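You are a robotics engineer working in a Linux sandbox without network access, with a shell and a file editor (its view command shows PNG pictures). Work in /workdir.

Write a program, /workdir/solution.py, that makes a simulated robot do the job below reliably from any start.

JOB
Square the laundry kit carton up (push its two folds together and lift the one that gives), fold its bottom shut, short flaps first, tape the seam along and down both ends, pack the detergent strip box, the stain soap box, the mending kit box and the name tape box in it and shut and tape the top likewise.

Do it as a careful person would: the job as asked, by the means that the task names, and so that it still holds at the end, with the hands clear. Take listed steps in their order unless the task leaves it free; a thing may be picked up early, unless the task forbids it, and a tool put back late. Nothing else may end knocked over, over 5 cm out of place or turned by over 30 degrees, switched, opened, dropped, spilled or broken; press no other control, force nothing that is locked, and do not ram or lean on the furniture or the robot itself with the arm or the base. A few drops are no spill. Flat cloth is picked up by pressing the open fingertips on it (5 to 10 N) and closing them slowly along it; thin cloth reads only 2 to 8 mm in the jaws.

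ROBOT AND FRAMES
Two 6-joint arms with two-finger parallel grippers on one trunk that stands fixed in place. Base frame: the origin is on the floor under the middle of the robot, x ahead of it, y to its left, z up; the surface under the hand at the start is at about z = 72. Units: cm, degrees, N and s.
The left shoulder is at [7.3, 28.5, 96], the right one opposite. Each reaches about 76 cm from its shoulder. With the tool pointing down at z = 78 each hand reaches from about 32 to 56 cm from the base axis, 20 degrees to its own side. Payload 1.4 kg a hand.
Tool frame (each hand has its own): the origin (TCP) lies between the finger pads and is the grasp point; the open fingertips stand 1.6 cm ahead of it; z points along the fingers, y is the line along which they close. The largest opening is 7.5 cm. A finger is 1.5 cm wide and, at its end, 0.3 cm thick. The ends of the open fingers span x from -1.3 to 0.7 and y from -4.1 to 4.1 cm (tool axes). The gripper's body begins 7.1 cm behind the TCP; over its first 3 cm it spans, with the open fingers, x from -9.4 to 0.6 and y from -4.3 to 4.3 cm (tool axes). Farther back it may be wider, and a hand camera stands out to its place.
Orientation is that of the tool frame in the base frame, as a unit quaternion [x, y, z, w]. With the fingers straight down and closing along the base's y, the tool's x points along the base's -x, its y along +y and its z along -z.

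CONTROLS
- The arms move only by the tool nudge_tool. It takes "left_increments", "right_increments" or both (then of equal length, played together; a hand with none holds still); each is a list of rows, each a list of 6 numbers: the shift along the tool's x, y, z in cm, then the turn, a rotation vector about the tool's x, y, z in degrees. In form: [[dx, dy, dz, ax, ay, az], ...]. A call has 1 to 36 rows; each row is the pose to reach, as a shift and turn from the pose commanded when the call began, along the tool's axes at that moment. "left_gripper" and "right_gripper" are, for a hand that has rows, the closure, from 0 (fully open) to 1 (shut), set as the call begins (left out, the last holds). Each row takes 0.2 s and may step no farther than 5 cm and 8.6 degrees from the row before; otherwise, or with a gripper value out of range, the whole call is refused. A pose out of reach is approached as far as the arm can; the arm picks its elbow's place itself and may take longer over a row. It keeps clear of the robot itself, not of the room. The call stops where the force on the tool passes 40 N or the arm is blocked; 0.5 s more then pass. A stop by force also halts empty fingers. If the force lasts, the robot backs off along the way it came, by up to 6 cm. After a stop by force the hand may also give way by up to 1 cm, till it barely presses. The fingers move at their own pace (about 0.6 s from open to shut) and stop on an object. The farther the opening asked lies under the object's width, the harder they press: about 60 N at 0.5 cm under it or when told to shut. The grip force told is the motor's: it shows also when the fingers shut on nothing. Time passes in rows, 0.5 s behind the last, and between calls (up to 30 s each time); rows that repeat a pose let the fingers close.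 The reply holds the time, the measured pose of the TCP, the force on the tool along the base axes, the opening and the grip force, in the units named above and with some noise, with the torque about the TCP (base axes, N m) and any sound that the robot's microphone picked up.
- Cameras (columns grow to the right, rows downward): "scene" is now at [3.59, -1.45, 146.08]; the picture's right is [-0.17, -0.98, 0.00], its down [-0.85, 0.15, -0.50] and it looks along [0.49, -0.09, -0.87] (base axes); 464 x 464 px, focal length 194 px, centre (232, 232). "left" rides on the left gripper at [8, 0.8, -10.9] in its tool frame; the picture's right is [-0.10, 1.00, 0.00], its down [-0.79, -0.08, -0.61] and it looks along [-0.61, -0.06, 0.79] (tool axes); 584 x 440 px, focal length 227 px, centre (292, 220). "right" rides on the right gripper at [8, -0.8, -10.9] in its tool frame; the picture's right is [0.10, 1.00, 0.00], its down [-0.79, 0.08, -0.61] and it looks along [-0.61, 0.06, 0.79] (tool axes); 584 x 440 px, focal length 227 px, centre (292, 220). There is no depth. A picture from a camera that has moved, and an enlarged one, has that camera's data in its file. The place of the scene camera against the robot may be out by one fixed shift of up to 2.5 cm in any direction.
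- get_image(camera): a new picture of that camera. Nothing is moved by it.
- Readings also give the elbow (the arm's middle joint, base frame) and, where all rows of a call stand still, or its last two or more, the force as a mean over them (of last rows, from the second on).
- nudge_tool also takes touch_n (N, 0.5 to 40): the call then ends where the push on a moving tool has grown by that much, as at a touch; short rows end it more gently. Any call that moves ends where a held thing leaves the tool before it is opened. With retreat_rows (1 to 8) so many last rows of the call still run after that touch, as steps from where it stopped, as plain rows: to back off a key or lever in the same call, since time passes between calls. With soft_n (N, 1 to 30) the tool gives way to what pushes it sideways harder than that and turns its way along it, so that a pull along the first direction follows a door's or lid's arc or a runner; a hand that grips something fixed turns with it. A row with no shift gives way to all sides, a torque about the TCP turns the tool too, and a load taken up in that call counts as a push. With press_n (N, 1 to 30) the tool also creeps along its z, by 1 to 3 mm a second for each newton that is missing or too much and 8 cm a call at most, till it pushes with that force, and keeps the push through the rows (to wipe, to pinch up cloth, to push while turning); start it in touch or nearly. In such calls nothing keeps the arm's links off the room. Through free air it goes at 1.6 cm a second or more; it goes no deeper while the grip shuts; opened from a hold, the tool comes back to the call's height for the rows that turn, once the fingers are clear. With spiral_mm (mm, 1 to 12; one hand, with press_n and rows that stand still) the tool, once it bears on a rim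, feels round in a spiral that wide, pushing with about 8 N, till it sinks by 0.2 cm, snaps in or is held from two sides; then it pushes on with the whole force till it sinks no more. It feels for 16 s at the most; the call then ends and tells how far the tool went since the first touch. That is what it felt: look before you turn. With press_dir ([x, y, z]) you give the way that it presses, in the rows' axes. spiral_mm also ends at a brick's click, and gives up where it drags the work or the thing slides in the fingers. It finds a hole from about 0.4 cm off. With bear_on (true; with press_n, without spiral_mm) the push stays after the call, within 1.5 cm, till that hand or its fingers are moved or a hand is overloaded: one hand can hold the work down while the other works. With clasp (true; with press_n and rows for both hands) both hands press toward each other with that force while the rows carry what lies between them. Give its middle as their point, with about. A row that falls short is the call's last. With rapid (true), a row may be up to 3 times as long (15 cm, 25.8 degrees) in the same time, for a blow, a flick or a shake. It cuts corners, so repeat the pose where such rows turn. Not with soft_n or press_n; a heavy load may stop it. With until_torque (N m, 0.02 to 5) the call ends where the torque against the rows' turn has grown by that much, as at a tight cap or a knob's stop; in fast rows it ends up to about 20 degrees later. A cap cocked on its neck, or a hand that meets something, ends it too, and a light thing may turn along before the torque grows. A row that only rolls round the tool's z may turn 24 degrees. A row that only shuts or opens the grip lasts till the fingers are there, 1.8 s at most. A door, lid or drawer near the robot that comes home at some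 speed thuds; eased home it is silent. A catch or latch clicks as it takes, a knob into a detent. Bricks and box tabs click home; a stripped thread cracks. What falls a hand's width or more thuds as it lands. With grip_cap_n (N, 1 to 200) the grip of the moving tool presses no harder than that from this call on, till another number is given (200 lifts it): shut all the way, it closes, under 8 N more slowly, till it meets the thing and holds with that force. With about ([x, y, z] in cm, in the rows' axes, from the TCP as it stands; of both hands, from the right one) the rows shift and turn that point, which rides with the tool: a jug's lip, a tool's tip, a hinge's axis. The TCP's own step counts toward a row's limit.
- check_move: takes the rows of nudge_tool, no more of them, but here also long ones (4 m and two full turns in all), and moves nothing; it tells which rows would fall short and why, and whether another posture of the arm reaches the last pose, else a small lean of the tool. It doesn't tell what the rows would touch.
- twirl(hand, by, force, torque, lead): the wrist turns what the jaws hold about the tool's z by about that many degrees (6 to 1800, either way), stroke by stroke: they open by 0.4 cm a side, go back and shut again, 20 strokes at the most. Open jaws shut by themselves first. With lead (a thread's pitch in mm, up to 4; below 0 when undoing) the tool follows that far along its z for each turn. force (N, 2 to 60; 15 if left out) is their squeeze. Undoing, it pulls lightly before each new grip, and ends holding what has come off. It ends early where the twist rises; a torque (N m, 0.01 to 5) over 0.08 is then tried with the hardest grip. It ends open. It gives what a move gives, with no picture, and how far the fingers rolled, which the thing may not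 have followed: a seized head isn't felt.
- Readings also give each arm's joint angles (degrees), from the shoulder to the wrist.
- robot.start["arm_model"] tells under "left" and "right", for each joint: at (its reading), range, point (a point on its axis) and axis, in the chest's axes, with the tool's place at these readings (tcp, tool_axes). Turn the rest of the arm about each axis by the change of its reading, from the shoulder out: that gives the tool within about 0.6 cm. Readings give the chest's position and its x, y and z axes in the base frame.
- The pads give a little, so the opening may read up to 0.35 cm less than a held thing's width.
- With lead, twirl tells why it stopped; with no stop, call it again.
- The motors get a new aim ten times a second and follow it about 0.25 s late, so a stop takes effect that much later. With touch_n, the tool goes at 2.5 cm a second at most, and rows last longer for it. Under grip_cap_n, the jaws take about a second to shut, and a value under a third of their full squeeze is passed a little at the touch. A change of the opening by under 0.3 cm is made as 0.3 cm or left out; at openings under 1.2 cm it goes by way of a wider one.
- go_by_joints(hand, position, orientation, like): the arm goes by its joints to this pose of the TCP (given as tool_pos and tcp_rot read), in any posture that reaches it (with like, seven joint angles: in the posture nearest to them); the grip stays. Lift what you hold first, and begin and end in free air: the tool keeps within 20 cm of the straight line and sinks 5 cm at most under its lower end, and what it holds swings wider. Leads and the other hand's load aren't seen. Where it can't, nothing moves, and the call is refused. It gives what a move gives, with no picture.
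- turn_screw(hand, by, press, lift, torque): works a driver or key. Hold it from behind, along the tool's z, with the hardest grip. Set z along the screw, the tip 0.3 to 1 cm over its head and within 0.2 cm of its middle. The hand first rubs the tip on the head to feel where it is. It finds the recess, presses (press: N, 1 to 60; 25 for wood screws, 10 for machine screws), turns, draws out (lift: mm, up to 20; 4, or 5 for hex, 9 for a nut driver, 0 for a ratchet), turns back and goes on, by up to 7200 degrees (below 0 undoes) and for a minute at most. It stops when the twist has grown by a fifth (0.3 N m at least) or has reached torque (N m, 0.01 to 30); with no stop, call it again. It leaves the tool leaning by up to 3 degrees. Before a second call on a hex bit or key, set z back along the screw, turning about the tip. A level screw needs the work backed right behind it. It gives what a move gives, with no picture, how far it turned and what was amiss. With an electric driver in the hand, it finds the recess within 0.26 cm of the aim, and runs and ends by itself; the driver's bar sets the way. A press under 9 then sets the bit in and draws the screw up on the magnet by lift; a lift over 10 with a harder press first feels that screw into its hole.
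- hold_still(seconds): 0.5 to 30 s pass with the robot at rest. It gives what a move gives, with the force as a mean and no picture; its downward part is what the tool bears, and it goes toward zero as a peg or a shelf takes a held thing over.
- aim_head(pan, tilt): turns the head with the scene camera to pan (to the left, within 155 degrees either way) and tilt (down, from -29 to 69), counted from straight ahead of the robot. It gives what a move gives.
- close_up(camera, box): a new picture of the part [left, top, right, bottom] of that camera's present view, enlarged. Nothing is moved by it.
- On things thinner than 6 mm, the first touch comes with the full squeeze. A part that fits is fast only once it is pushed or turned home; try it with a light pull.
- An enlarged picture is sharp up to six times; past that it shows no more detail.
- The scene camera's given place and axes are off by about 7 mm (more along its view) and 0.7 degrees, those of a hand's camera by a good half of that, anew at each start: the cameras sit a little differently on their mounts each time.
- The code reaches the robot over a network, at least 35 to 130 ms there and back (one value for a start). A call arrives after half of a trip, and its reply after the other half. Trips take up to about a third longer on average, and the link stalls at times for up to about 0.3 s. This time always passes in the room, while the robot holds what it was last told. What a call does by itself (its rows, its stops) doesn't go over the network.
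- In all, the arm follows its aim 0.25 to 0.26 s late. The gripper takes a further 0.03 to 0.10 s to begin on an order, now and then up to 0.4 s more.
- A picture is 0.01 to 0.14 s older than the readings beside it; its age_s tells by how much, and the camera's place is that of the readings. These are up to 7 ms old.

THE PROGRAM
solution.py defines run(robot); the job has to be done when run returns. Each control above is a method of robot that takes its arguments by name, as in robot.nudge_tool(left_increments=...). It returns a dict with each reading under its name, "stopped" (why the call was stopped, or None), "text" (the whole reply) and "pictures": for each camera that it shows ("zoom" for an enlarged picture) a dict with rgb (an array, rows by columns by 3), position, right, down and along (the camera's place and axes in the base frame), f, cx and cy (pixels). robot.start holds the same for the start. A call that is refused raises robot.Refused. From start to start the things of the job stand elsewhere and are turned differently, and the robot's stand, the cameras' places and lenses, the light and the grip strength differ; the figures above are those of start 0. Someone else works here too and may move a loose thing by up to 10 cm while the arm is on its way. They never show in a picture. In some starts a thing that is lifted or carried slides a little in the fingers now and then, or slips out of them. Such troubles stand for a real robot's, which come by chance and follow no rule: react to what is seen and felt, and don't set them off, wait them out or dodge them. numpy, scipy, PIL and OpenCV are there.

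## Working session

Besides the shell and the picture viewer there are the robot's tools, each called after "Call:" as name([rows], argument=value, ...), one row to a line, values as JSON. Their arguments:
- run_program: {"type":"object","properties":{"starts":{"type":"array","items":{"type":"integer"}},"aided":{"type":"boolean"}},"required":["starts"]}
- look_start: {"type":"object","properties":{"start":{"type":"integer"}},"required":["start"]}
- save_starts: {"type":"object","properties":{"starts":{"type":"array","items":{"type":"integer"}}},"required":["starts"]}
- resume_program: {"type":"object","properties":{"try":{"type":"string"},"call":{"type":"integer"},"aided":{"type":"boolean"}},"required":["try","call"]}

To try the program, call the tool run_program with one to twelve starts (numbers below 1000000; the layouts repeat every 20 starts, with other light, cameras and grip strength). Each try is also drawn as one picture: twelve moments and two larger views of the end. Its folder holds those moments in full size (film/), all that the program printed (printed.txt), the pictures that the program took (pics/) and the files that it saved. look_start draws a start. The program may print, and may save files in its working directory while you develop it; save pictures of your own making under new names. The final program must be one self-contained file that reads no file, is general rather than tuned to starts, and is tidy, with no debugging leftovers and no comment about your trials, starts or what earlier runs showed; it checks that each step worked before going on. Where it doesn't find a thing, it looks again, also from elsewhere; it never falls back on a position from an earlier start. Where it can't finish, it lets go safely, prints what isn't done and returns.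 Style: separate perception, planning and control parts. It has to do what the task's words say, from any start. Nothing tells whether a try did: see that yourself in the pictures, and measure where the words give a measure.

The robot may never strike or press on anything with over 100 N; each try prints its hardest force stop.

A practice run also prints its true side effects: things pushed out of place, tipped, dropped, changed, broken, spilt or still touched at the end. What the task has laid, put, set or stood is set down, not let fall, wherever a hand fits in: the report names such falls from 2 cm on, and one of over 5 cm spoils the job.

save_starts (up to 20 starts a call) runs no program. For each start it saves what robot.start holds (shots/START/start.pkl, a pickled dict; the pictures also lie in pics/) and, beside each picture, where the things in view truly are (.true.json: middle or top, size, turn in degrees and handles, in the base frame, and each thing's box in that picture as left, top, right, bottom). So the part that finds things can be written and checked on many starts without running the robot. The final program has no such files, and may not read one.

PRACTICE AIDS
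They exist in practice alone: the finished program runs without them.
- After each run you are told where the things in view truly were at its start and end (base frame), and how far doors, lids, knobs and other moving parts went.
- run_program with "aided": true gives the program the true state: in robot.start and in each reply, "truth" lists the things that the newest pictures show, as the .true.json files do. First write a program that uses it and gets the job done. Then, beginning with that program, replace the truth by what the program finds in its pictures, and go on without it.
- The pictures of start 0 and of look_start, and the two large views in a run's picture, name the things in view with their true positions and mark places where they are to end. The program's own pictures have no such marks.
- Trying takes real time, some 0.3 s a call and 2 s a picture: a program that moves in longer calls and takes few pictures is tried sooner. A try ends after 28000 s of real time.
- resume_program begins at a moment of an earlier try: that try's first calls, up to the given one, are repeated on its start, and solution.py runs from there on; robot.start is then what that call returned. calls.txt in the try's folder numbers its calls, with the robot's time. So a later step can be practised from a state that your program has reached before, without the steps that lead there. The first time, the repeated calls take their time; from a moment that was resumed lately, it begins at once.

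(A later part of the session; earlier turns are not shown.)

Call:
run_program(starts=[20,29,30,25,31,33,38,39], aided=true)

```text
start 20: the program ran to its end; ended at 1623 s after 885 calls; force stops 3, the hardest at 55 N; side effects: none; picture: runs/137_start20/film.png
truly, at the start (base frame, cm): laundry kit carton middle [34.5, -21.4, 73.1], turned -137.0 degrees; detergent strip box middle [51.0, -18.0, 74.3], turned -47.0 degrees; laundry kit carton inside top [31.5, -18.1, 80.7], turned -137.0 degrees; stain soap box middle [59.0, -6.1, 74.4], turned 102.0 degrees; mending kit box middle [43.9, -6.5, 74.0], turned 53.0 degrees; name tape box middle [51.1, 6.4, 74.1], turned 61.0 degrees; laundry kit carton left bottom flap middle [31.3, -12.8, 73.7], turned to 0.0 degrees (shut 90.0, open 0.0); laundry kit carton front bottom flap middle [28.4, -14.9, 73.1], turned to 0.0 degrees (shut 90.0, open 0.0); laundry kit carton back wall middle [23.6, -31.6, 74.0], turned to 178.0 degrees (shut 90.0, open 0.0); black work board middle [29.0, -27.9, 72.4], turned -137.0 degrees; laundry kit carton back top flap middle [29.7, -38.1, 74.0], turned to 0.0 degrees (shut 90.0, open 0.0); laundry kit carton back bottom flap middle [17.5, -25.2, 74.0], turned to 0.0 degrees (shut 90.0, open 0.0); laundry kit carton left wall middle [37.1, -19.0, 73.7], turned to 2.0 degrees (shut 90.0, open 0.0); laundry kit carton front top flap middle [40.6, -27.8, 73.1], turned to 0.0 degrees (shut 90.0, open 0.0); laundry kit carton left top flap middle [42.9, -25.1, 73.7], turned to 0.0 degrees (shut 90.0, open 0.0); carton leaflet middle [55.5, -48.4, 85.3], turned -142.0 degrees
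truly, at the end (base frame, cm): laundry kit carton middle [35.4, -22.6, 78.1], turned -53.0 degrees; detergent strip box middle [54.3, -20.7, 74.3], turned 62.0 degrees; stain soap box middle [59.0, -6.1, 74.4], turned 102.0 degrees; mending kit box middle [44.6, 1.8, 74.0], turned 48.0 degrees; name tape box middle [51.6, 7.2, 74.1], turned 57.0 degrees; laundry kit carton back top flap middle [22.8, -31.3, 87.0], turned to 0.2 degrees (shut 90.0, open 0.0); laundry kit carton back wall middle [22.7, -31.3, 78.1], turned to 87.7 degrees (shut 90.0, open 0.0); laundry kit carton right top flap middle [35.8, -35.9, 86.6], turned to 0.4 degrees (shut 90.0, open 0.0); laundry kit carton left top flap middle [22.4, -18.0, 86.6], turned to 0.3 degrees (shut 90.0, open 0.0); laundry kit carton front top flap middle [35.3, -22.6, 87.0], turned to 1.1 degrees (shut 90.0, open 0.0); laundry kit carton back bottom flap middle [25.8, -29.0, 73.1], turned to 90.5 degrees (shut 90.0, open 0.0); laundry kit carton right wall middle [35.8, -35.9, 78.1], turned to 92.3 degrees (shut 90.0, open 0.0); laundry kit carton left wall middle [22.4, -18.0, 78.1], turned to 92.3 degrees (shut 90.0, open 0.0); laundry kit carton right bottom flap middle [33.6, -32.8, 74.0], turned to 97.5 degrees (shut 90.0, open 0.0); black work board middle [29.0, -27.9, 72.4], turned -137.0 degrees; laundry kit carton left bottom flap middle [24.5, -21.1, 74.0], turned to 97.3 degrees (shut 90.0, open 0.0)
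truly, parts that move: laundry kit carton left bottom flap turns from 90 (shut) to 0 (open) degrees: 0 at the start, 0 to 164.9 on the way, 97.3 at the end; laundry kit carton front bottom flap turns from 90 (shut) to 0 (open) degrees: 0 at the start, -31.5 to 90.6 on the way, 90.5 at the end; laundry kit carton back wall turns from 90 (shut) to 0 (open) degrees: 178 at the start, 46.1 to 178 on the way, 87.7 at the end; laundry kit carton back top flap turns from 90 (shut) to 0 (open) degrees: 0 at the start, -0.8 to 1.4 on the way, 0.2 at the end; laundry kit carton back bottom flap turns from 90 (shut) to 0 (open) degrees: 0 at the start, -41.3 to 90.6 on the way, 90.5 at the end; laundry kit carton left wall turns from 90 (shut) to 0 (open) degrees: 2 at the start, 2 to 133.9 on the way, 92.3 at the end; laundry kit carton front top flap turns from 90 (shut) to 0 (open) degrees: 0 at the start, -0.8 to 1.9 on the way, 1.1 at the end; laundry kit carton left top flap turns from 90 (shut) to 0 (open) degrees: 0 at the start, 0 to 0.4 on the way, 0.3 at the end
#884 1622s shift_ 29,-27,78/-54 Rb=98 | 28,-27/-56 90,0,0,0,0 
Stopped: it went wrong too often. Not done: pack the four boxes; fold the top shut; tape the top; put the tape gun back.

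start 29: the program ran to its end; ended at 2197 s after 1124 calls; force stops 1, the hardest at 52 N; side effects: none; picture: runs/137_start29/film.png
truly, at the start (base frame, cm): detergent strip box middle [61.3, -19.2, 74.3], turned -7.0 degrees; laundry kit carton inside top [32.6, -18.3, 80.7], turned -135.0 degrees; stain soap box middle [55.6, 2.4, 74.4], turned -75.0 degrees; mending kit box middle [40.7, -3.8, 74.0], turned 131.0 degrees; name tape box middle [45.0, 4.0, 74.1], turned -138.0 degrees; laundry kit carton back wall middle [25.2, -32.1, 74.0], turned to 178.0 degrees (shut 90.0, open 0.0); black work board middle [30.5, -28.2, 72.4], turned -135.0 degrees; laundry kit carton left bottom flap middle [32.3, -13.0, 73.7], turned to 0.0 degrees (shut 90.0, open 0.0); laundry kit carton back bottom flap middle [18.9, -25.8, 74.0], turned to 0.0 degrees (shut 90.0, open 0.0); laundry kit carton back top flap middle [31.5, -38.3, 74.0], turned to 0.0 degrees (shut 90.0, open 0.0); laundry kit carton left wall middle [38.3, -19.0, 73.7], turned to 2.0 degrees (shut 90.0, open 0.0); laundry kit carton front bottom flap middle [29.5, -15.2, 73.1], turned to 0.0 degrees (shut 90.0, open 0.0); laundry kit carton front top flap middle [42.1, -27.7, 73.1], turned to 0.0 degrees (shut 90.0, open 0.0); laundry kit carton left top flap middle [44.3, -25.0, 73.7], turned to 0.0 degrees (shut 90.0, open 0.0); carton leaflet middle [50.9, -55.4, 85.3], turned -144.0 degrees; red tape gun middle [7.5, -51.8, 75.8], turned -45.0 degrees
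truly, at the end (base frame, cm): laundry kit carton middle [31.5, -17.6, 78.1], turned 122.0 degrees; laundry kit carton front top flap middle [34.8, -15.5, 83.2], turned to 90.0 degrees (shut 90.0, open 0.0); laundry kit carton left top flap middle [41.7, -19.5, 82.3], turned to 97.5 degrees (shut 90.0, open 0.0); laundry kit carton right top flap middle [34.0, -6.9, 82.8], turned to 90.0 degrees (shut 90.0, open 0.0); laundry kit carton back top flap middle [40.9, -10.8, 83.2], turned to 90.3 degrees (shut 90.0, open 0.0); laundry kit carton right wall middle [31.9, -3.7, 78.1], turned to 87.4 degrees (shut 90.0, open 0.0); laundry kit carton left wall middle [43.8, -22.6, 78.1], turned to 87.4 degrees (shut 90.0, open 0.0); black work board middle [30.5, -28.2, 72.4], turned -135.0 degrees; laundry kit carton back wall middle [44.1, -8.8, 78.1], turned to 92.6 degrees (shut 90.0, open 0.0); red tape gun middle [7.6, -51.5, 75.8], turned -26.0 degrees; carton leaflet middle [50.9, -55.4, 85.3], turned -144.0 degrees
truly, parts that move: laundry kit carton back wall turns from 90 (shut) to 0 (open) degrees: 178 at the start, 45.5 to 178 on the way, 92.6 at the end; laundry kit carton left bottom flap turns from 90 (shut) to 0 (open) degrees: 0 at the start, 0 to 165.4 on the way, 97.3 at the end; laundry kit carton back bottom flap turns from 90 (shut) to 0 (open) degrees: 0 at the start, -38.8 to 90.6 on the way, 90 at the end; laundry kit carton back top flap turns from 90 (shut) to 0 (open) degrees: 0 at the start, -47.5 to 90.3 on the way, 90.3 at the end; laundry kit carton left wall turns from 90 (shut) to 0 (open) degrees: 2 at the start, 2 to 134.5 on the way, 87.4 at the end; laundry kit carton front bottom flap turns from 90 (shut) to 0 (open) degrees: 0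 at the start, -36.7 to 90.8 on the way, 90 at the end; laundry kit carton front top flap turns from 90 (shut) to 0 (open) degrees: 0 at the start, -36.5 to 90.3 on the way, 90 at the end; laundry kit carton left top flap turns from 90 (shut) to 0 (open) degrees: 0 at the start, -24.1 to 160.5 on the way, 97.5 at the end
  width 2.58 [-6. -0.  9.]
#1124 2197s finish 38,-13,78/-57 | 38,-13/-57 90,90,90,90,90

start 30: the program ran to its end; ended at 1680 s after 781 calls; force stops 3, the hardest at 48 N; side effects: lk carton left top is still touched; picture: runs/137_start30/film.png
truly, at the start (base frame, cm): detergent strip box middle [59.0, -16.4, 74.3], turned 22.0 degrees; laundry kit carton inside top [32.9, -17.1, 80.7], turned -134.0 degrees; stain soap box middle [67.4, -7.0, 74.4], turned 148.0 degrees; mending kit box middle [48.9, -1.2, 74.0], turned -131.0 degrees; name tape box middle [44.9, 5.5, 74.1], turned -137.0 degrees; laundry kit carton back top flap middle [32.1, -37.1, 74.0], turned to 0.0 degrees (shut 90.0, open 0.0); laundry kit carton front top flap middle [42.5, -26.3, 73.1], turned to 0.0 degrees (shut 90.0, open 0.0); laundry kit carton left top flap middle [44.7, -23.5, 73.7], turned to 0.0 degrees (shut 90.0, open 0.0); black work board middle [30.9, -27.0, 72.4], turned -134.0 degrees; laundry kit carton back wall middle [25.7, -30.9, 74.0], turned to 178.0 degrees (shut 90.0, open 0.0); laundry kit carton left wall middle [38.5, -17.6, 73.7], turned to 2.0 degrees (shut 90.0, open 0.0); laundry kit carton left bottom flap middle [32.4, -11.7, 73.7], turned to 0.0 degrees (shut 90.0, open 0.0); laundry kit carton front bottom flap middle [29.7, -14.0, 73.1], turned to 0.0 degrees (shut 90.0, open 0.0); laundry kit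 carton back bottom flap middle [19.3, -24.8, 74.0], turned to 0.0 degrees (shut 90.0, open 0.0); carton leaflet middle [62.2, -46.7, 85.3], turned -133.0 degrees; red tape gun middle [8.2, -50.9, 75.8], turned -44.0 degrees
truly, at the end (base frame, cm): laundry kit carton middle [34.3, -20.9, 78.2], turned -34.0 degrees; detergent strip box middle [48.4, -23.7, 77.2], turned 27.0 degrees; laundry kit carton inside top [30.0, -27.3, 73.7], turned -34.0 degrees; stain soap box middle [67.4, -7.0, 74.4], turned 148.0 degrees; mending kit box middle [48.9, -1.2, 74.0], turned -131.0 degrees; name tape box middle [44.9, 5.4, 74.1], turned -137.0 degrees; laundry kit carton right top flap middle [40.6, -34.5, 86.2], turned to -27.3 degrees (shut 90.0, open 0.0); laundry kit carton right wall middle [39.2, -33.5, 78.1], turned to 90.9 degrees (shut 90.0, open 0.0); laundry kit carton front top flap middle [35.0, -20.0, 86.9], turned to -17.7 degrees (shut 90.0, open 0.0); laundry kit carton right bottom flap middle [36.0, -31.3, 73.6], turned to 92.1 degrees (shut 90.0, open 0.0); laundry kit carton front bottom flap middle [32.2, -24.1, 73.1], turned to 90.1 degrees (shut 90.0, open 0.0); carton leaflet middle [62.2, -46.7, 85.3], turned -133.0 degrees; black work board middle [31.0, -27.0, 72.4], turned -134.0 degrees; laundry kit carton back bottom flap middle [27.6, -30.3, 73.1], turned to 90.2 degrees (shut 90.0, open 0.0); laundry kit carton back top flap middle [25.0, -34.3, 86.9], turned to -14.4 degrees (shut 90.0, open 0.0); laundry kit carton left bottom flap middle [23.7, -23.1, 74.0], turned to 97.1 degrees (shut 90.0, open 0.0)
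truly, parts that move: laundry kit carton back top flap turns from 90 (shut) to 0 (open) degrees: 0 at the start, -38.8 to 2.5 on the way, -14.4 at the end; laundry kit carton front top flap turns from 90 (shut) to 0 (open) degrees: 0 at the start, -38.1 to 2 on the way, -17.7 at the end; laundry kit carton left top flap turns from 90 (shut) to 0 (open) degrees: 0 at the start, -34.4 to 0 on the way, -12.7 at the end; laundry kit carton back wall turns from 90 (shut) to 0 (open) degrees: 178 at the start, 45.3 to 178 on the way, 89.1 at the end; laundry kit carton left wall turns from 90 (shut) to 0 (open) degrees: 2 at the start, 2 to 134.7 on the way, 91 at the end; laundry kit carton left bottom flap turns from 90 (shut) to 0 (open) degrees: 0 at the start, 0 to 165.1 on the way, 97.1 at the end; laundry kit carton front bottom flap turns from 90 (shut) to 0 (open) degrees: 0 at the start, -34.9 to 90.7 on the way, 90.1 at the end; laundry kit carton back bottom flap turns from 90 (shut) to 0 (open) degrees: 0 at the start, -39.4 to 90.8 on the way, 90.2 at the end
#780 1678s pack 30,-27,78/-35 Bt=-14 Rb=92 | 32,-25/-24 90,-26,-20,35,-23 
Stopped: the detergent strip box is not packed. Not done: pack the four boxes; fold the top shut; tape the top; put the tape gun back.

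start 25: the program ran to its end; ended at 1771 s after 910 calls; force stops 0; side effects: none; picture: runs/137_start25/film.png
truly, at the start (base frame, cm): laundry kit carton middle [39.3, -10.3, 73.1], turned -88.0 degrees; detergent strip box middle [53.3, 10.2, 74.3], turned -53.0 degrees; laundry kit carton inside top [34.9, -10.5, 80.7], turned -88.0 degrees; stain soap box middle [38.9, 24.1, 74.4], turned 49.0 degrees; mending kit box middle [34.5, 12.1, 74.0], turned -85.0 degrees; name tape box middle [27.0, 13.8, 74.1], turned -91.0 degrees; laundry kit carton left bottom flap middle [30.7, -7.1, 73.7], turned to 0.0 degrees (shut 90.0, open 0.0); laundry kit carton front bottom flap middle [30.5, -10.6, 73.1], turned to 0.0 degrees (shut 90.0, open 0.0); laundry kit carton left wall middle [39.2, -6.8, 73.7], turned to 2.0 degrees (shut 90.0, open 0.0); black work board middle [40.6, -18.8, 72.4], turned -88.0 degrees; laundry kit carton back bottom flap middle [31.0, -25.6, 74.0], turned to 0.0 degrees (shut 90.0, open 0.0); laundry kit carton left top flap middle [47.7, -6.5, 73.7], turned to 0.0 degrees (shut 90.0, open 0.0); laundry kit carton back wall middle [39.9, -25.3, 74.0], turned to 178.0 degrees (shut 90.0, open 0.0); laundry kit carton front top flap middle [48.2, -10.0, 73.1], turned to 0.0 degrees (shut 90.0, open 0.0); laundry kit carton back top flap middle [48.7, -25.0, 74.0], turned to 0.0 degrees (shut 90.0, open 0.0); carton leaflet middle [71.2, -12.8, 85.3], turned -88.0 degrees
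truly, at the end (base frame, cm): laundry kit carton middle [31.1, -12.4, 78.1], turned 113.0 degrees; laundry kit carton right top flap middle [35.3, -2.3, 82.8], turned to 90.0 degrees (shut 90.0, open 0.0); laundry kit carton front top flap middle [34.6, -10.9, 83.2], turned to 90.3 degrees (shut 90.0, open 0.0); laundry kit carton left top flap middle [40.8, -16.0, 82.1], turned to 100.0 degrees (shut 90.0, open 0.0); laundry kit carton right wall middle [33.7, 1.2, 78.1], turned to 87.4 degrees (shut 90.0, open 0.0); laundry kit carton back top flap middle [41.5, -7.3, 83.2], turned to 90.3 degrees (shut 90.0, open 0.0); laundry kit carton left wall middle [42.4, -19.4, 78.1], turned to 87.4 degrees (shut 90.0, open 0.0); laundry kit carton back wall middle [45.0, -5.9, 78.1], turned to 92.6 degrees (shut 90.0, open 0.0); black work board middle [40.7, -18.8, 72.4], turned -88.0 degrees; red tape gun middle [42.1, -51.8, 75.8], turned 2.0 degrees; carton leaflet middle [71.2, -12.8, 85.3], turned -88.0 degrees
truly, parts that move: laundry kit carton left bottom flap turns from 90 (shut) to 0 (open) degrees: 0 at the start, 0 to 164.4 on the way, 89.7 at the end; laundry kit carton front bottom flap turns from 90 (shut) to 0 (open) degrees: 0 at the start, -36 to 90.5 on the way, 90 at the end; laundry kit carton left wall turns from 90 (shut) to 0 (open) degrees: 2 at the start, 2 to 134.7 on the way, 87.4 at the end; laundry kit carton back bottom flap turns from 90 (shut) to 0 (open) degrees: 0 at the start, -41.6 to 90.6 on the way, 90 at the end; laundry kit carton left top flap turns from 90 (shut) to 0 (open) degrees: 0 at the start, -61.4 to 165.6 on the way, 100 at the end; laundry kit carton back wall turns from 90 (shut) to 0 (open) degrees: 178 at the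 start, 45.3 to 178 on the way, 92.6 at the end; laundry kit carton front top flap turns from 90 (shut) to 0 (open) degrees: 0 at the start, -37.3 to 90.3 on the way, 90.3 at the end; laundry kit carton back top flap turns from 90 (shut) to 0 (open) degrees: 0 at the start, -38.9 to 90.3 on the way, 90.3 at the end
  width 2.18 [0. 1. 3.]
#910 1771s finish 38,-9,78/-66 | 38,-9/-67 90,90,90,90,90

start 31: the program ran to its end; ended at 787 s after 329 calls; force stops 0; side effects: none; picture: runs/137_start31/film.png
truly, at the start (base frame, cm): laundry kit carton middle [35.2, -8.9, 73.1], turned -89.0 degrees; detergent strip box middle [43.7, 13.5, 74.3], turned 75.0 degrees; laundry kit carton inside top [30.7, -9.0, 80.7], turned -89.0 degrees; stain soap box middle [36.5, 25.5, 74.4], turned 18.0 degrees; mending kit box middle [30.9, 13.5, 74.0], turned -86.0 degrees; name tape box middle [23.7, 7.9, 74.1], turned -93.0 degrees; laundry kit carton back wall middle [35.3, -23.9, 74.0], turned to 178.0 degrees (shut 90.0, open 0.0); black work board middle [36.3, -17.4, 72.4], turned -89.0 degrees; laundry kit carton back top flap middle [44.2, -23.8, 74.0], turned to 0.0 degrees (shut 90.0, open 0.0); laundry kit carton left wall middle [35.1, -5.4, 73.7], turned to 2.0 degrees (shut 90.0, open 0.0); laundry kit carton back bottom flap middle [26.5, -24.0, 74.0], turned to 0.0 degrees (shut 90.0, open 0.0); laundry kit carton right wall middle [35.4, -27.4, 73.3], turned to 2.0 degrees (shut 90.0, open 0.0); laundry kit carton front top flap middle [44.1, -8.8, 73.1], turned to 0.0 degrees (shut 90.0, open 0.0); laundry kit carton front bottom flap middle [26.3, -9.0, 73.1], turned to 0.0 degrees (shut 90.0, open 0.0); laundry kit carton left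 top flap middle [43.6, -5.3, 73.7], turned to 0.0 degrees (shut 90.0, open 0.0); laundry kit carton right top flap middle [43.9, -27.3, 73.3], turned to -0.0 degrees (shut 90.0, open 0.0)
truly, at the end (base frame, cm): laundry kit carton middle [28.9, -17.2, 85.5], turned -60.0 degrees; detergent strip box middle [43.8, 13.4, 74.3], turned 75.0 degrees; laundry kit carton inside top [35.5, -13.3, 90.0], turned -60.0 degrees; stain soap box middle [36.5, 25.5, 74.4], turned 18.0 degrees; mending kit box middle [30.9, 13.5, 74.0], turned -86.0 degrees; name tape box middle [23.7, 7.8, 74.1], turned -93.0 degrees; laundry kit carton left bottom flap middle [31.8, -6.9, 89.6], turned to 99.7 degrees (shut 90.0, open 0.0); laundry kit carton left wall middle [29.9, -3.6, 85.5], turned to 89.8 degrees (shut 90.0, open 0.0); laundry kit carton front bottom flap middle [32.2, -15.2, 90.6], turned to 90.9 degrees (shut 90.0, open 0.0); laundry kit carton back bottom flap middle [38.9, -11.3, 90.5], turned to 90.9 degrees (shut 90.0, open 0.0); laundry kit carton back wall middle [42.2, -9.4, 85.5], turned to 90.2 degrees (shut 90.0, open 0.0); laundry kit carton left top flap middle [29.9, -3.7, 77.1], turned to 1.1 degrees (shut 90.0, open 0.0); laundry kit carton right bottom flap middle [39.3, -19.7, 89.6], turned to 100.1 degrees (shut 90.0, open 0.0); red tape gun middle [48.9, -51.2, 76.8], turned 149.0 degrees; laundry kit carton right wall middle [41.2, -22.9, 85.5], turned to 89.8 degrees (shut 90.0, open 0.0); laundry kit carton front top flap middle [29.0, -17.1, 76.7], turned to 0.8 degrees (shut 90.0, open 0.0)
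truly, parts that move: laundry kit carton back wall turns from 90 (shut) to 0 (open) degrees: 178 at the start, 45.4 to 178 on the way, 90.2 at the end; laundry kit carton back top flap turns from 90 (shut) to 0 (open) degrees: 0 at the start, -0.2 to 1.6 on the way, 1.6 at the end; laundry kit carton left wall turns from 90 (shut) to 0 (open) degrees: 2 at the start, 2 to 134.6 on the way, 89.8 at the end; laundry kit carton back bottom flap turns from 90 (shut) to 0 (open) degrees: 0 at the start, -38.2 to 91 on the way, 90.9 at the end; laundry kit carton right wall turns from 90 (shut) to 0 (open) degrees: 2 at the start, 2 to 134.6 on the way, 89.8 at the end; laundry kit carton front top flap turns from 90 (shut) to 0 (open) degrees: 0 at the start, -0.3 to 1.6 on the way, 0.8 at the end; laundry kit carton front bottom flap turns from 90 (shut) to 0 (open) degrees: 0 at the start, -35.3 to 90.9 on the way, 90.9 at the end; laundry kit carton left top flap turns from 90 (shut) to 0 (open) degrees: 0 at the start, 0 to 1.2 on the way, 1.1 at the end
#328 760s tape_e 36,-13,86/-60 | 36,-14/-60 90,90,90,90,90 thud
Stopped: the tape gun is out of reach. Not done: tape the bottom; turn the carton over; pack the four boxes; fold the top shut; tape the top; put the

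start 33: the program ran to its end; ended at 1106 s after 535 calls; force stops 1, the hardest at 40 N; side effects: none; picture: runs/137_start33/film.png
truly, at the start (base frame, cm): laundry kit carton middle [34.1, -8.1, 73.1], turned -91.0 degrees; detergent strip box middle [50.5, 15.6, 74.3], turned 104.0 degrees; laundry kit carton inside top [29.7, -8.0, 80.7], turned -91.0 degrees; stain soap box middle [33.7, 25.9, 74.4], turned -167.0 degrees; mending kit box middle [30.7, 14.5, 74.0], turned -88.0 degrees; name tape box middle [23.3, 16.7, 74.1], turned -94.0 degrees; black work board middle [34.9, -16.6, 72.4], turned -91.0 degrees; laundry kit carton back wall middle [33.8, -23.1, 74.0], turned to 178.0 degrees (shut 90.0, open 0.0); laundry kit carton left wall middle [34.2, -4.6, 73.7], turned to 2.0 degrees (shut 90.0, open 0.0); laundry kit carton front top flap middle [43.0, -8.3, 73.1], turned to 0.0 degrees (shut 90.0, open 0.0); laundry kit carton back top flap middle [42.7, -23.3, 74.0], turned to 0.0 degrees (shut 90.0, open 0.0); laundry kit carton left top flap middle [42.7, -4.8, 73.7], turned to 0.0 degrees (shut 90.0, open 0.0); laundry kit carton front bottom flap middle [25.3, -7.9, 73.1], turned to 0.0 degrees (shut 90.0, open 0.0); laundry kit carton back bottom flap middle [24.9, -22.9, 74.0], turned to 0.0 degrees (shut 90.0, open 0.0); laundry kit carton left bottom flap middle [25.7, -4.4, 73.7], turned to 0.0 degrees (shut 90.0, open 0.0); carton leaflet middle [64.6, -16.3, 85.3], turned -90.0 degrees
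truly, at the end (base frame, cm): laundry kit carton middle [47.5, -0.5, 78.1], turned -52.0 degrees; detergent strip box middle [46.5, -5.8, 75.0], turned 126.0 degrees; laundry kit carton inside top [41.5, -5.2, 73.7], turned -52.0 degrees; stain soap box middle [39.7, -9.0, 75.1], turned 126.0 degrees; mending kit box middle [30.6, 14.6, 74.0], turned -89.0 degrees; name tape box middle [23.3, 16.6, 74.1], turned -94.0 degrees; laundry kit carton left top flap middle [33.9, 4.5, 86.5], turned to -14.3 degrees (shut 90.0, open 0.0); laundry kit carton front top flap middle [48.3, 0.1, 86.9], turned to -15.3 degrees (shut 90.0, open 0.0); laundry kit carton back top flap middle [34.2, -10.5, 86.8], turned to -19.1 degrees (shut 90.0, open 0.0); laundry kit carton left wall middle [34.5, 3.7, 78.1], turned to 91.1 degrees (shut 90.0, open 0.0); laundry kit carton left bottom flap middle [36.7, 0.7, 73.9], turned to 96.4 degrees (shut 90.0, open 0.0); laundry kit carton front bottom flap middle [44.5, -2.8, 73.1], turned to 90.4 degrees (shut 90.0, open 0.0); laundry kit carton back wall middle [35.2, -9.7, 78.1], turned to 88.9 degrees (shut 90.0, open 0.0); laundry kit carton right top flap middle [49.4, -15.4, 86.1], turned to -30.4 degrees (shut 90.0, open 0.0); laundry kit carton back bottom flap middle [38.2, -7.3, 73.1], turned to 90.4 degrees (shut 90.0, open 0.0); laundry kit carton right wall middle [48.2, -13.9, 78.1], turned to 91.1 degrees (shut 90.0, open 0.0)
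truly, parts that move: laundry kit carton back wall turns from 90 (shut) to 0 (open) degrees: 178 at the start, 45.4 to 178 on the way, 88.9 at the end; laundry kit carton left wall turns from 90 (shut) to 0 (open) degrees: 2 at the start, 2 to 134.6 on the way, 91.1 at the end; laundry kit carton front top flap turns from 90 (shut) to 0 (open) degrees: 0 at the start, -40.7 to 2.6 on the way, -15.3 at the end; laundry kit carton back top flap turns from 90 (shut) to 0 (open) degrees: 0 at the start, -39.3 to 1.8 on the way, -19.1 at the end; laundry kit carton left top flap turns from 90 (shut) to 0 (open) degrees: 0 at the start, -59.6 to 0.1 on the way, -14.3 at the end; laundry kit carton front bottom flap turns from 90 (shut) to 0 (open) degrees: 0 at the start, -29 to 90.8 on the way, 90.4 at the end; laundry kit carton back bottom flap turns from 90 (shut) to 0 (open) degrees: 0 at the start, -42.6 to 90.8 on the way, 90.4 at the end; laundry kit carton left bottom flap turns from 90 (shut) to 0 (open) degrees: 0 at the start, 0 to 165 on the way, 96.4 at the end
#534 1097s pack 41,-5,78/-53 Ft=-15 Lb=96 Lt=-14 | 42,-6/-54 90,-29,-21,3,-20 
Stopped: the hands cannot shift the carton. Not done: pack the four boxes; fold the top shut; tape the top; put the tape gun back.

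start 38: the program ran to its end; ended at 1799 s after 917 calls; force stops 0; side effects: none; picture: runs/137_start38/film.png
truly, at the start (base frame, cm): laundry kit carton middle [39.0, 2.3, 73.1], turned -91.0 degrees; detergent strip box middle [47.8, 25.2, 74.3], turned 122.0 degrees; laundry kit carton inside top [34.5, 2.4, 80.7], turned -91.0 degrees; stain soap box middle [35.4, 25.0, 74.4], turned 117.0 degrees; mending kit box middle [35.3, 35.9, 74.0], turned 173.0 degrees; name tape box middle [27.8, 27.0, 74.1], turned -94.0 degrees; laundry kit carton front bottom flap middle [30.1, 2.4, 73.1], turned to 0.0 degrees (shut 90.0, open 0.0); laundry kit carton back bottom flap middle [29.9, -12.6, 74.0], turned to 0.0 degrees (shut 90.0, open 0.0); laundry kit carton left bottom flap middle [30.5, 5.9, 73.7], turned to 0.0 degrees (shut 90.0, open 0.0); laundry kit carton left wall middle [39.0, 5.8, 73.7], turned to 2.0 degrees (shut 90.0, open 0.0); laundry kit carton back wall middle [38.7, -12.7, 74.0], turned to 178.0 degrees (shut 90.0, open 0.0); black work board middle [39.8, -6.2, 72.4], turned -91.0 degrees; laundry kit carton front top flap middle [47.8, 2.2, 73.1], turned to 0.0 degrees (shut 90.0, open 0.0); laundry kit carton left top flap middle [47.5, 5.7, 73.7], turned to 0.0 degrees (shut 90.0, open 0.0); laundry kit carton back top flap middle [47.6, -12.8, 74.0], turned to 0.0 degrees (shut 90.0, open 0.0); red tape gun middle [39.7, -39.2, 75.8], turned -1.0 degrees
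truly, at the end (base frame, cm): laundry kit carton middle [28.4, -13.6, 78.1], turned 130.0 degrees; laundry kit carton front top flap middle [31.3, -11.1, 83.2], turned to 90.2 degrees (shut 90.0, open 0.0); laundry kit carton back top flap middle [37.2, -6.1, 83.2], turned to 90.3 degrees (shut 90.0, open 0.0); laundry kit carton left top flap middle [39.0, -14.2, 82.3], turned to 97.1 degrees (shut 90.0, open 0.0); laundry kit carton right top flap middle [29.4, -3.0, 82.8], turned to 90.0 degrees (shut 90.0, open 0.0); laundry kit carton left wall middle [41.5, -17.1, 78.1], turned to 90.2 degrees (shut 90.0, open 0.0); laundry kit carton back wall middle [40.1, -3.6, 78.1], turned to 89.8 degrees (shut 90.0, open 0.0); laundry kit carton right wall middle [27.0, -0.1, 78.1], turned to 90.2 degrees (shut 90.0, open 0.0); black work board middle [39.9, -6.3, 72.4], turned -91.0 degrees; red tape gun middle [39.7, -39.0, 75.8], turned -1.0 degrees
truly, parts that move: laundry kit carton front bottom flap turns from 90 (shut) to 0 (open) degrees: 0 at the start, -38 to 90.8 on the way, 90 at the end; laundry kit carton back bottom flap turns from 90 (shut) to 0 (open) degrees: 0 at the start, -35 to 90.7 on the way, 90 at the end; laundry kit carton left bottom flap turns from 90 (shut) to 0 (open) degrees: 0 at the start, 0 to 154.9 on the way, 89.7 at the end; laundry kit carton left wall turns from 90 (shut) to 0 (open) degrees: 2 at the start, 2 to 134.6 on the way, 90.2 at the end; laundry kit carton back wall turns from 90 (shut) to 0 (open) degrees: 178 at the start, 45.4 to 178 on the way, 89.8 at the end; laundry kit carton front top flap turns from 90 (shut) to 0 (open) degrees: 0 at the start, -39.4 to 90.8 on the way, 90.2 at the end; laundry kit carton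 left top flap turns from 90 (shut) to 0 (open) degrees: 0 at the start, -60.6 to 160.3 on the way, 97.1 at the end; laundry kit carton back top flap turns from 90 (shut) to 0 (open) degrees: 0 at the start, -36.5 to 90.4 on the way, 90.3 at the end
  width 2.19 [1. 1. 2.]
#917 1799s finish 34,-9,78/-50 | 35,-9/-50 90,90,90,90,90

start 39: the program ran to its end; ended at 1581 s after 776 calls; force stops 0; side effects: none; picture: runs/137_start39/film.png
truly, at the start (base frame, cm): laundry kit carton middle [34.8, 6.2, 73.1], turned -92.0 degrees; detergent strip box middle [55.0, 28.0, 74.2], turned -47.0 degrees; laundry kit carton inside top [30.3, 6.4, 80.7], turned -92.0 degrees; stain soap box middle [40.4, 27.3, 74.4], turned 95.0 degrees; mending kit box middle [31.7, 28.9, 74.0], turned -89.0 degrees; name tape box middle [24.3, 31.2, 74.1], turned -95.0 degrees; laundry kit carton back bottom flap middle [25.3, -8.4, 74.0], turned to 0.0 degrees (shut 90.0, open 0.0); laundry kit carton front bottom flap middle [25.9, 6.6, 73.1], turned to 0.0 degrees (shut 90.0, open 0.0); laundry kit carton left bottom flap middle [26.5, 10.1, 73.7], turned to 0.0 degrees (shut 90.0, open 0.0); laundry kit carton back wall middle [34.2, -8.8, 74.0], turned to 178.0 degrees (shut 90.0, open 0.0); black work board middle [35.4, -2.3, 72.4], turned -92.0 degrees; laundry kit carton left wall middle [34.9, 9.7, 73.7], turned to 2.0 degrees (shut 90.0, open 0.0); laundry kit carton back top flap middle [43.0, -9.2, 74.0], turned to 0.0 degrees (shut 90.0, open 0.0); laundry kit carton front top flap middle [43.7, 5.8, 73.1], turned to 0.0 degrees (shut 90.0, open 0.0); laundry kit carton left top flap middle [43.4, 9.4, 73.7], turned to 0.0 degrees (shut 90.0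, open 0.0); red tape gun middle [34.4, -35.3, 75.8], turned -2.0 degrees
truly, at the end (base frame, cm): laundry kit carton middle [41.1, -0.4, 78.1], turned -56.0 degrees; detergent strip box middle [40.2, -6.5, 75.0], turned -58.0 degrees; mending kit box middle [39.5, -5.7, 77.5], turned -56.0 degrees; laundry kit carton back top flap middle [31.8, -7.4, 84.0], turned to 78.6 degrees (shut 90.0, open 0.0); laundry kit carton right top flap middle [38.9, -11.1, 82.8], turned to 89.4 degrees (shut 90.0, open 0.0); laundry kit carton front top flap middle [38.0, -2.5, 83.9], turned to 78.8 degrees (shut 90.0, open 0.0); laundry kit carton back wall middle [28.7, -9.5, 78.1], turned to 92.6 degrees (shut 90.0, open 0.0); laundry kit carton left top flap middle [30.9, 1.3, 82.3], turned to 98.1 degrees (shut 90.0, open 0.0); laundry kit carton left wall middle [28.6, 4.3, 78.1], turned to 87.4 degrees (shut 90.0, open 0.0); red tape gun middle [44.9, -26.5, 81.6], turned 69.0 degrees; black work board middle [35.5, -2.4, 72.4], turned -92.0 degrees; carton leaflet middle [66.3, -1.6, 85.3], turned -89.0 degrees
truly, parts that move: laundry kit carton back bottom flap turns from 90 (shut) to 0 (open) degrees: 0 at the start, -40.6 to 90.6 on the way, 90 at the end; laundry kit carton front bottom flap turns from 90 (shut) to 0 (open) degrees: 0 at the start, -37.7 to 90.6 on the way, 90 at the end; laundry kit carton left bottom flap turns from 90 (shut) to 0 (open) degrees: 0 at the start, 0 to 160 on the way, 94.1 at the end; laundry kit carton back wall turns from 90 (shut) to 0 (open) degrees: 178 at the start, 45.4 to 178 on the way, 92.6 at the end; laundry kit carton left wall turns from 90 (shut) to 0 (open) degrees: 2 at the start, 2 to 134.6 on the way, 87.4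 at the end; laundry kit carton back top flap turns from 90 (shut) to 0 (open) degrees: 0 at the start, -39.2 to 90.3 on the way, 78.6 at the end; laundry kit carton front top flap turns from 90 (shut) to 0 (open) degrees: 0 at the start, -39.2 to 90.5 on the way, 78.8 at the end; laundry kit carton left top flap turns from 90 (shut) to 0 (open) degrees: 0 at the start, -57.7 to 161.6 on the way, 98.1 at the end
#775 1556s tape_e 35,-5,78/-55 Bt=79 Ft=79 | 35,-6/-57 90,90,90,90,90 rip snap
Stopped: the tape gun is not found. Not done: tape the top; put the tape gun back.
```

```bash
cd /workdir; ls runs | tail -12; wc -l lib/*.py; for s in 20; do echo == $s; tail -60 runs/137_start$s/log.txt | cut -c1-220; done
```

```text
134_start30
134_start36
135_start29
136_start29
137_start20
137_start25
137_start29
137_start30
137_start31
137_start33
137_start38
137_start39
   248 lib/a_geo.py
   168 lib/b_shapes.py
   344 lib/c_see.py
   149 lib/d_room.py
   157 lib/dbg.py
   214 lib/e_ctl.py
   326 lib/f_cell.py
   267 lib/g_square.py
   236 lib/h_turn.py
   199 lib/i_flaps.py
   313 lib/j_tape.py
   246 lib/k_pack.py
   112 lib/m_job.py
    26 lib/x1.py
     9 lib/x2.py
     6 lib/x3.py
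     2 lib/x4.py
  3022 total
== 20
#670 1315s tape_e 33,-19,86/-53 | 32,-19/-56 90,90,90,90,90 rip snap
  pinch 5.0 3.1 22.6
  pinch 7.8 5.6 22.5
  pair 0.6 ((0, 55, 40, 0.6), (30, 45, 0, 0.6))
  tip {-558: np.float64(1.1), -378: np.float64(0.6)}
  pinch 9.0 8.6 23.0
#697 L p=35.2,-5.0,87.4 c=35.8,-4.1,90.7 F=1,-1,-1 R p=26.4,-31.2,86.3 c=26.4,-31.2,86.3 F=-0,0,-0 Bb=90  STOP ow 1: the arm would meet the robot's body; short by 1.0 cm and q=[ 45.  20. 147. -62.  76.  -5.] q=[-52. -20.
  pair -0.1 ((30, 45, 20, 0.6), (30, 55, 0, 0.6))
  tip {-558: np.float64(-0.1)}
  pinch 9.0 8.2 22.4
#721 1402s <lambd 25,-16,78/85 | 25,-16/83 90,0,0,0,0 
  fill right 27 -27 -43.03956679861874
  pair -1.1 ((60, 38, 0, 0.6), (0, 28, 30, 0.9))
  pair -99.0 ((0, 38, 0, 0.6), (-30, 38, 0, 0.9))
  pair -1.1 ((60, 38, -30, 0.9), (0, 28, -30, 0.3))
  pair -99.0 ((0, 38, 0, 0.6), (90, 50, 30, 0.9))
  pair -1.3 ((60, 38, 0, 0.6), (0, 28, -30, 0.3))
  pair -99.0 ((0, 38, 0, 0.6), (30, 28, 30, 0.6))
  pair 0.1 ((-60, 50, -30, 0.6), (0, 28, 0, 0.6))
  pair -99.0 ((0, 38, 0, 0.6), (60, 28, 0, 0.6))
  pinch 5.0 4.6 22.6
  pinch 5.0 5.0 15.9
  pair 0.5 ((-90, 50, 30, 0.9), (-60, 28, 30, 0.6))
#756 R p=19.6,-34.1,91.0 c=19.6,-34.1,91.0 F=-0,0,-0  STOP ow 8: the arm would meet the robot's body; short by 0.6 cm and q=[-48. -14. 135.  68.  64. -12.]
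#760 R p=19.5,-34.4,90.7 c=19.5,-34.4,90.7 F=0,-0,0  STOP ow 3: the arm would meet the robot's body; short by 1.9 cm and q=[-51. -11. 135.  68.  64.  -3.]
#764 R p=19.5,-34.5,90.4 c=19.5,-34.5,90.4 F=-0,-0,1  STOP ow 3: the arm would meet the robot's body; short by 1.9 cm and q=[-52.  -9. 135.  67.  65.   3.]
#768 R p=19.5,-34.5,89.9 c=19.5,-34.5,89.9 F=-0,1,0  STOP ow 2: the arm would meet the robot's body; short by 0.6 cm and q=[-53.  -8. 136.  66.  65.   7.]
the right arm is blocked; trying again
  pair 0.6 ((-90, 50, 30, 0.9), (-60, 38, 30, 0.6))
#779 R p=18.3,-33.9,90.0 c=18.3,-33.9,90.0 F=1,-1,0 Lb=97  STOP row 12: the arm would meet the robot's body; short by 1.0 cm a q=[-52.  -4. 134.  70.  64.  -9.]
#783 R p=18.8,-34.1,89.5 c=18.8,-34.1,89.5 F=0,0,0  STOP ow 3: the arm would meet the robot's body; short by 1.3 cm and q=[-55.  -1. 134.  69.  63.  -3.]
#787 R p=18.8,-34.4,89.3 c=18.8,-34.4,89.3 F=0,-0,0  STOP ow 2: the arm would meet the robot's body; short by 0.5 cm and q=[-58.   1. 135.  68.  62.  -1.]
#791 R p=18.9,-34.4,89.4 c=18.9,-34.4,89.4 F=0,-0,1  STOP ow 2: the arm would meet the robot's body; short by 0.6 cm and q=[-59.   1. 135.  68.  62.   1.]
the right arm is blocked; trying again
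  pair 0.8 ((-90, 50, 30, 0.9), (-60, 28, 30, 0.6))
#802 R p=18.1,-32.1,91.7 c=18.1,-32.1,91.7 F=-1,-0,-0  STOP ow 5: the arm would meet the robot's body; short by 0.9 cm and q=[-39. -16. 134.  73.  70.  -6.]
#806 R p=18.2,-33.2,90.6 c=18.2,-33.2,90.6 F=-1,-0,-0  STOP ow 4: the arm would meet the robot's body; short by 0.7 cm and q=[-49.  -9. 135.  70.  68.   4.]
#810 R p=18.6,-33.7,89.8 c=18.6,-33.7,89.8 F=0,0,-0  STOP ow 3: the arm would meet the robot's body; short by 0.5 cm and q=[-51.  -8. 136.  68.  68.   8.]
#814 R p=18.9,-34.1,89.4 c=18.9,-34.1,89.4 F=-0,0,0  STOP ow 3: the arm would meet the robot's body; short by 1.1 cm and q=[-53.  -7. 137.  66.  67.  10.]
the right arm is blocked; trying again
  pair 0.8 ((-90, 50, 30, 0.9), (-60, 38, 30, 0.3))
#825 R p=17.2,-32.9,89.6 c=17.2,-32.9,89.6 F=0,-0,-0  STOP ow 7: the arm would meet the robot's body; short by 0.5 cm and q=[-50.  -2. 135.  72.  65. -18.]
#829 R p=18.0,-33.6,89.7 c=18.0,-33.6,89.7 F=0,0,1  STOP ow 3: the arm would meet the robot's body; short by 1.6 cm and q=[-54.  -0. 134.  71.  64.  -9.]
#833 R p=18.5,-33.9,89.2 c=18.5,-33.9,89.2 F=0,1,0  STOP ow 3: the arm would meet the robot's body; short by 1.0 cm and q=[-56.   2. 134.  69.  63.  -4.]
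#837 R p=18.8,-34.2,88.9 c=18.8,-34.2,88.9 F=1,0,1  STOP ow 3: the arm would meet the robot's body; short by 2.1 cm and q=[-57.   2. 135.  68.  62.  -1.]
the right arm is blocked; trying again
  pair 0.8 ((-90, 50, 30, 0.6), (-60, 28, 30, 0.6))
#848 R p=17.9,-32.2,91.6 c=17.9,-32.2,91.6 F=0,0,-0  STOP ow 5: the arm would meet the robot's body; short by 0.8 cm and q=[-39. -16. 134.  73.  70.  -7.]
#852 R p=18.3,-33.9,90.5 c=18.3,-33.9,90.5 F=0,0,1  STOP ow 3: the arm would meet the robot's body; short by 0.3 cm and q=[-48. -11. 135.  69.  69.   1.]
#856 R p=18.8,-34.4,89.9 c=18.8,-34.4,89.9 F=0,-0,0  STOP ow 3: the arm would meet the robot's body; short by 0.6 cm and q=[-51.  -9. 135.  67.  68.   6.]
#860 R p=18.9,-34.5,89.4 c=18.9,-34.5,89.4 F=-0,0,-1  STOP ow 3: the arm would meet the robot's body; short by 1.1 cm and q=[-52.  -8. 136.  66.  68.   9.]
the right arm is blocked; trying again
  pair 0.5 ((-90, 50, 30, 0.6), (-60, 38, 30, 0.6))
#871 R p=18.3,-34.1,89.7 c=18.3,-34.1,89.7 F=-0,1,1  STOP row 12: the arm would meet the robot's body; short by 0.9 cm a q=[-53.  -3. 134.  70.  64.  -9.]
#875 R p=18.7,-34.4,89.3 c=18.7,-34.4,89.3 F=0,1,1  STOP ow 3: the arm would meet the robot's body; short by 2.2 cm and q=[-56.  -0. 134.  68.  63.  -3.]
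#879 R p=18.8,-34.4,89.3 c=18.8,-34.4,89.3 F=0,-0,0  STOP ow 2: the arm would meet the robot's body; short by 0.5 cm and q=[-58.   1. 135.  68.  62.  -0.]
#883 R p=18.9,-34.5,89.4 c=18.9,-34.5,89.4 F=-0,-0,-0  STOP ow 2: the arm would meet the robot's body; short by 0.6 cm and q=[-59.   1. 134.  69.  62.   1.]
the right arm is blocked; trying again
#884 1622s shift_ 29,-27,78/-54 Rb=98 | 28,-27/-56 90,0,0,0,0 
Stopped: it went wrong too often. Not done: pack the four boxes; fold the top shut; tape the top; put the tape gun back.
```

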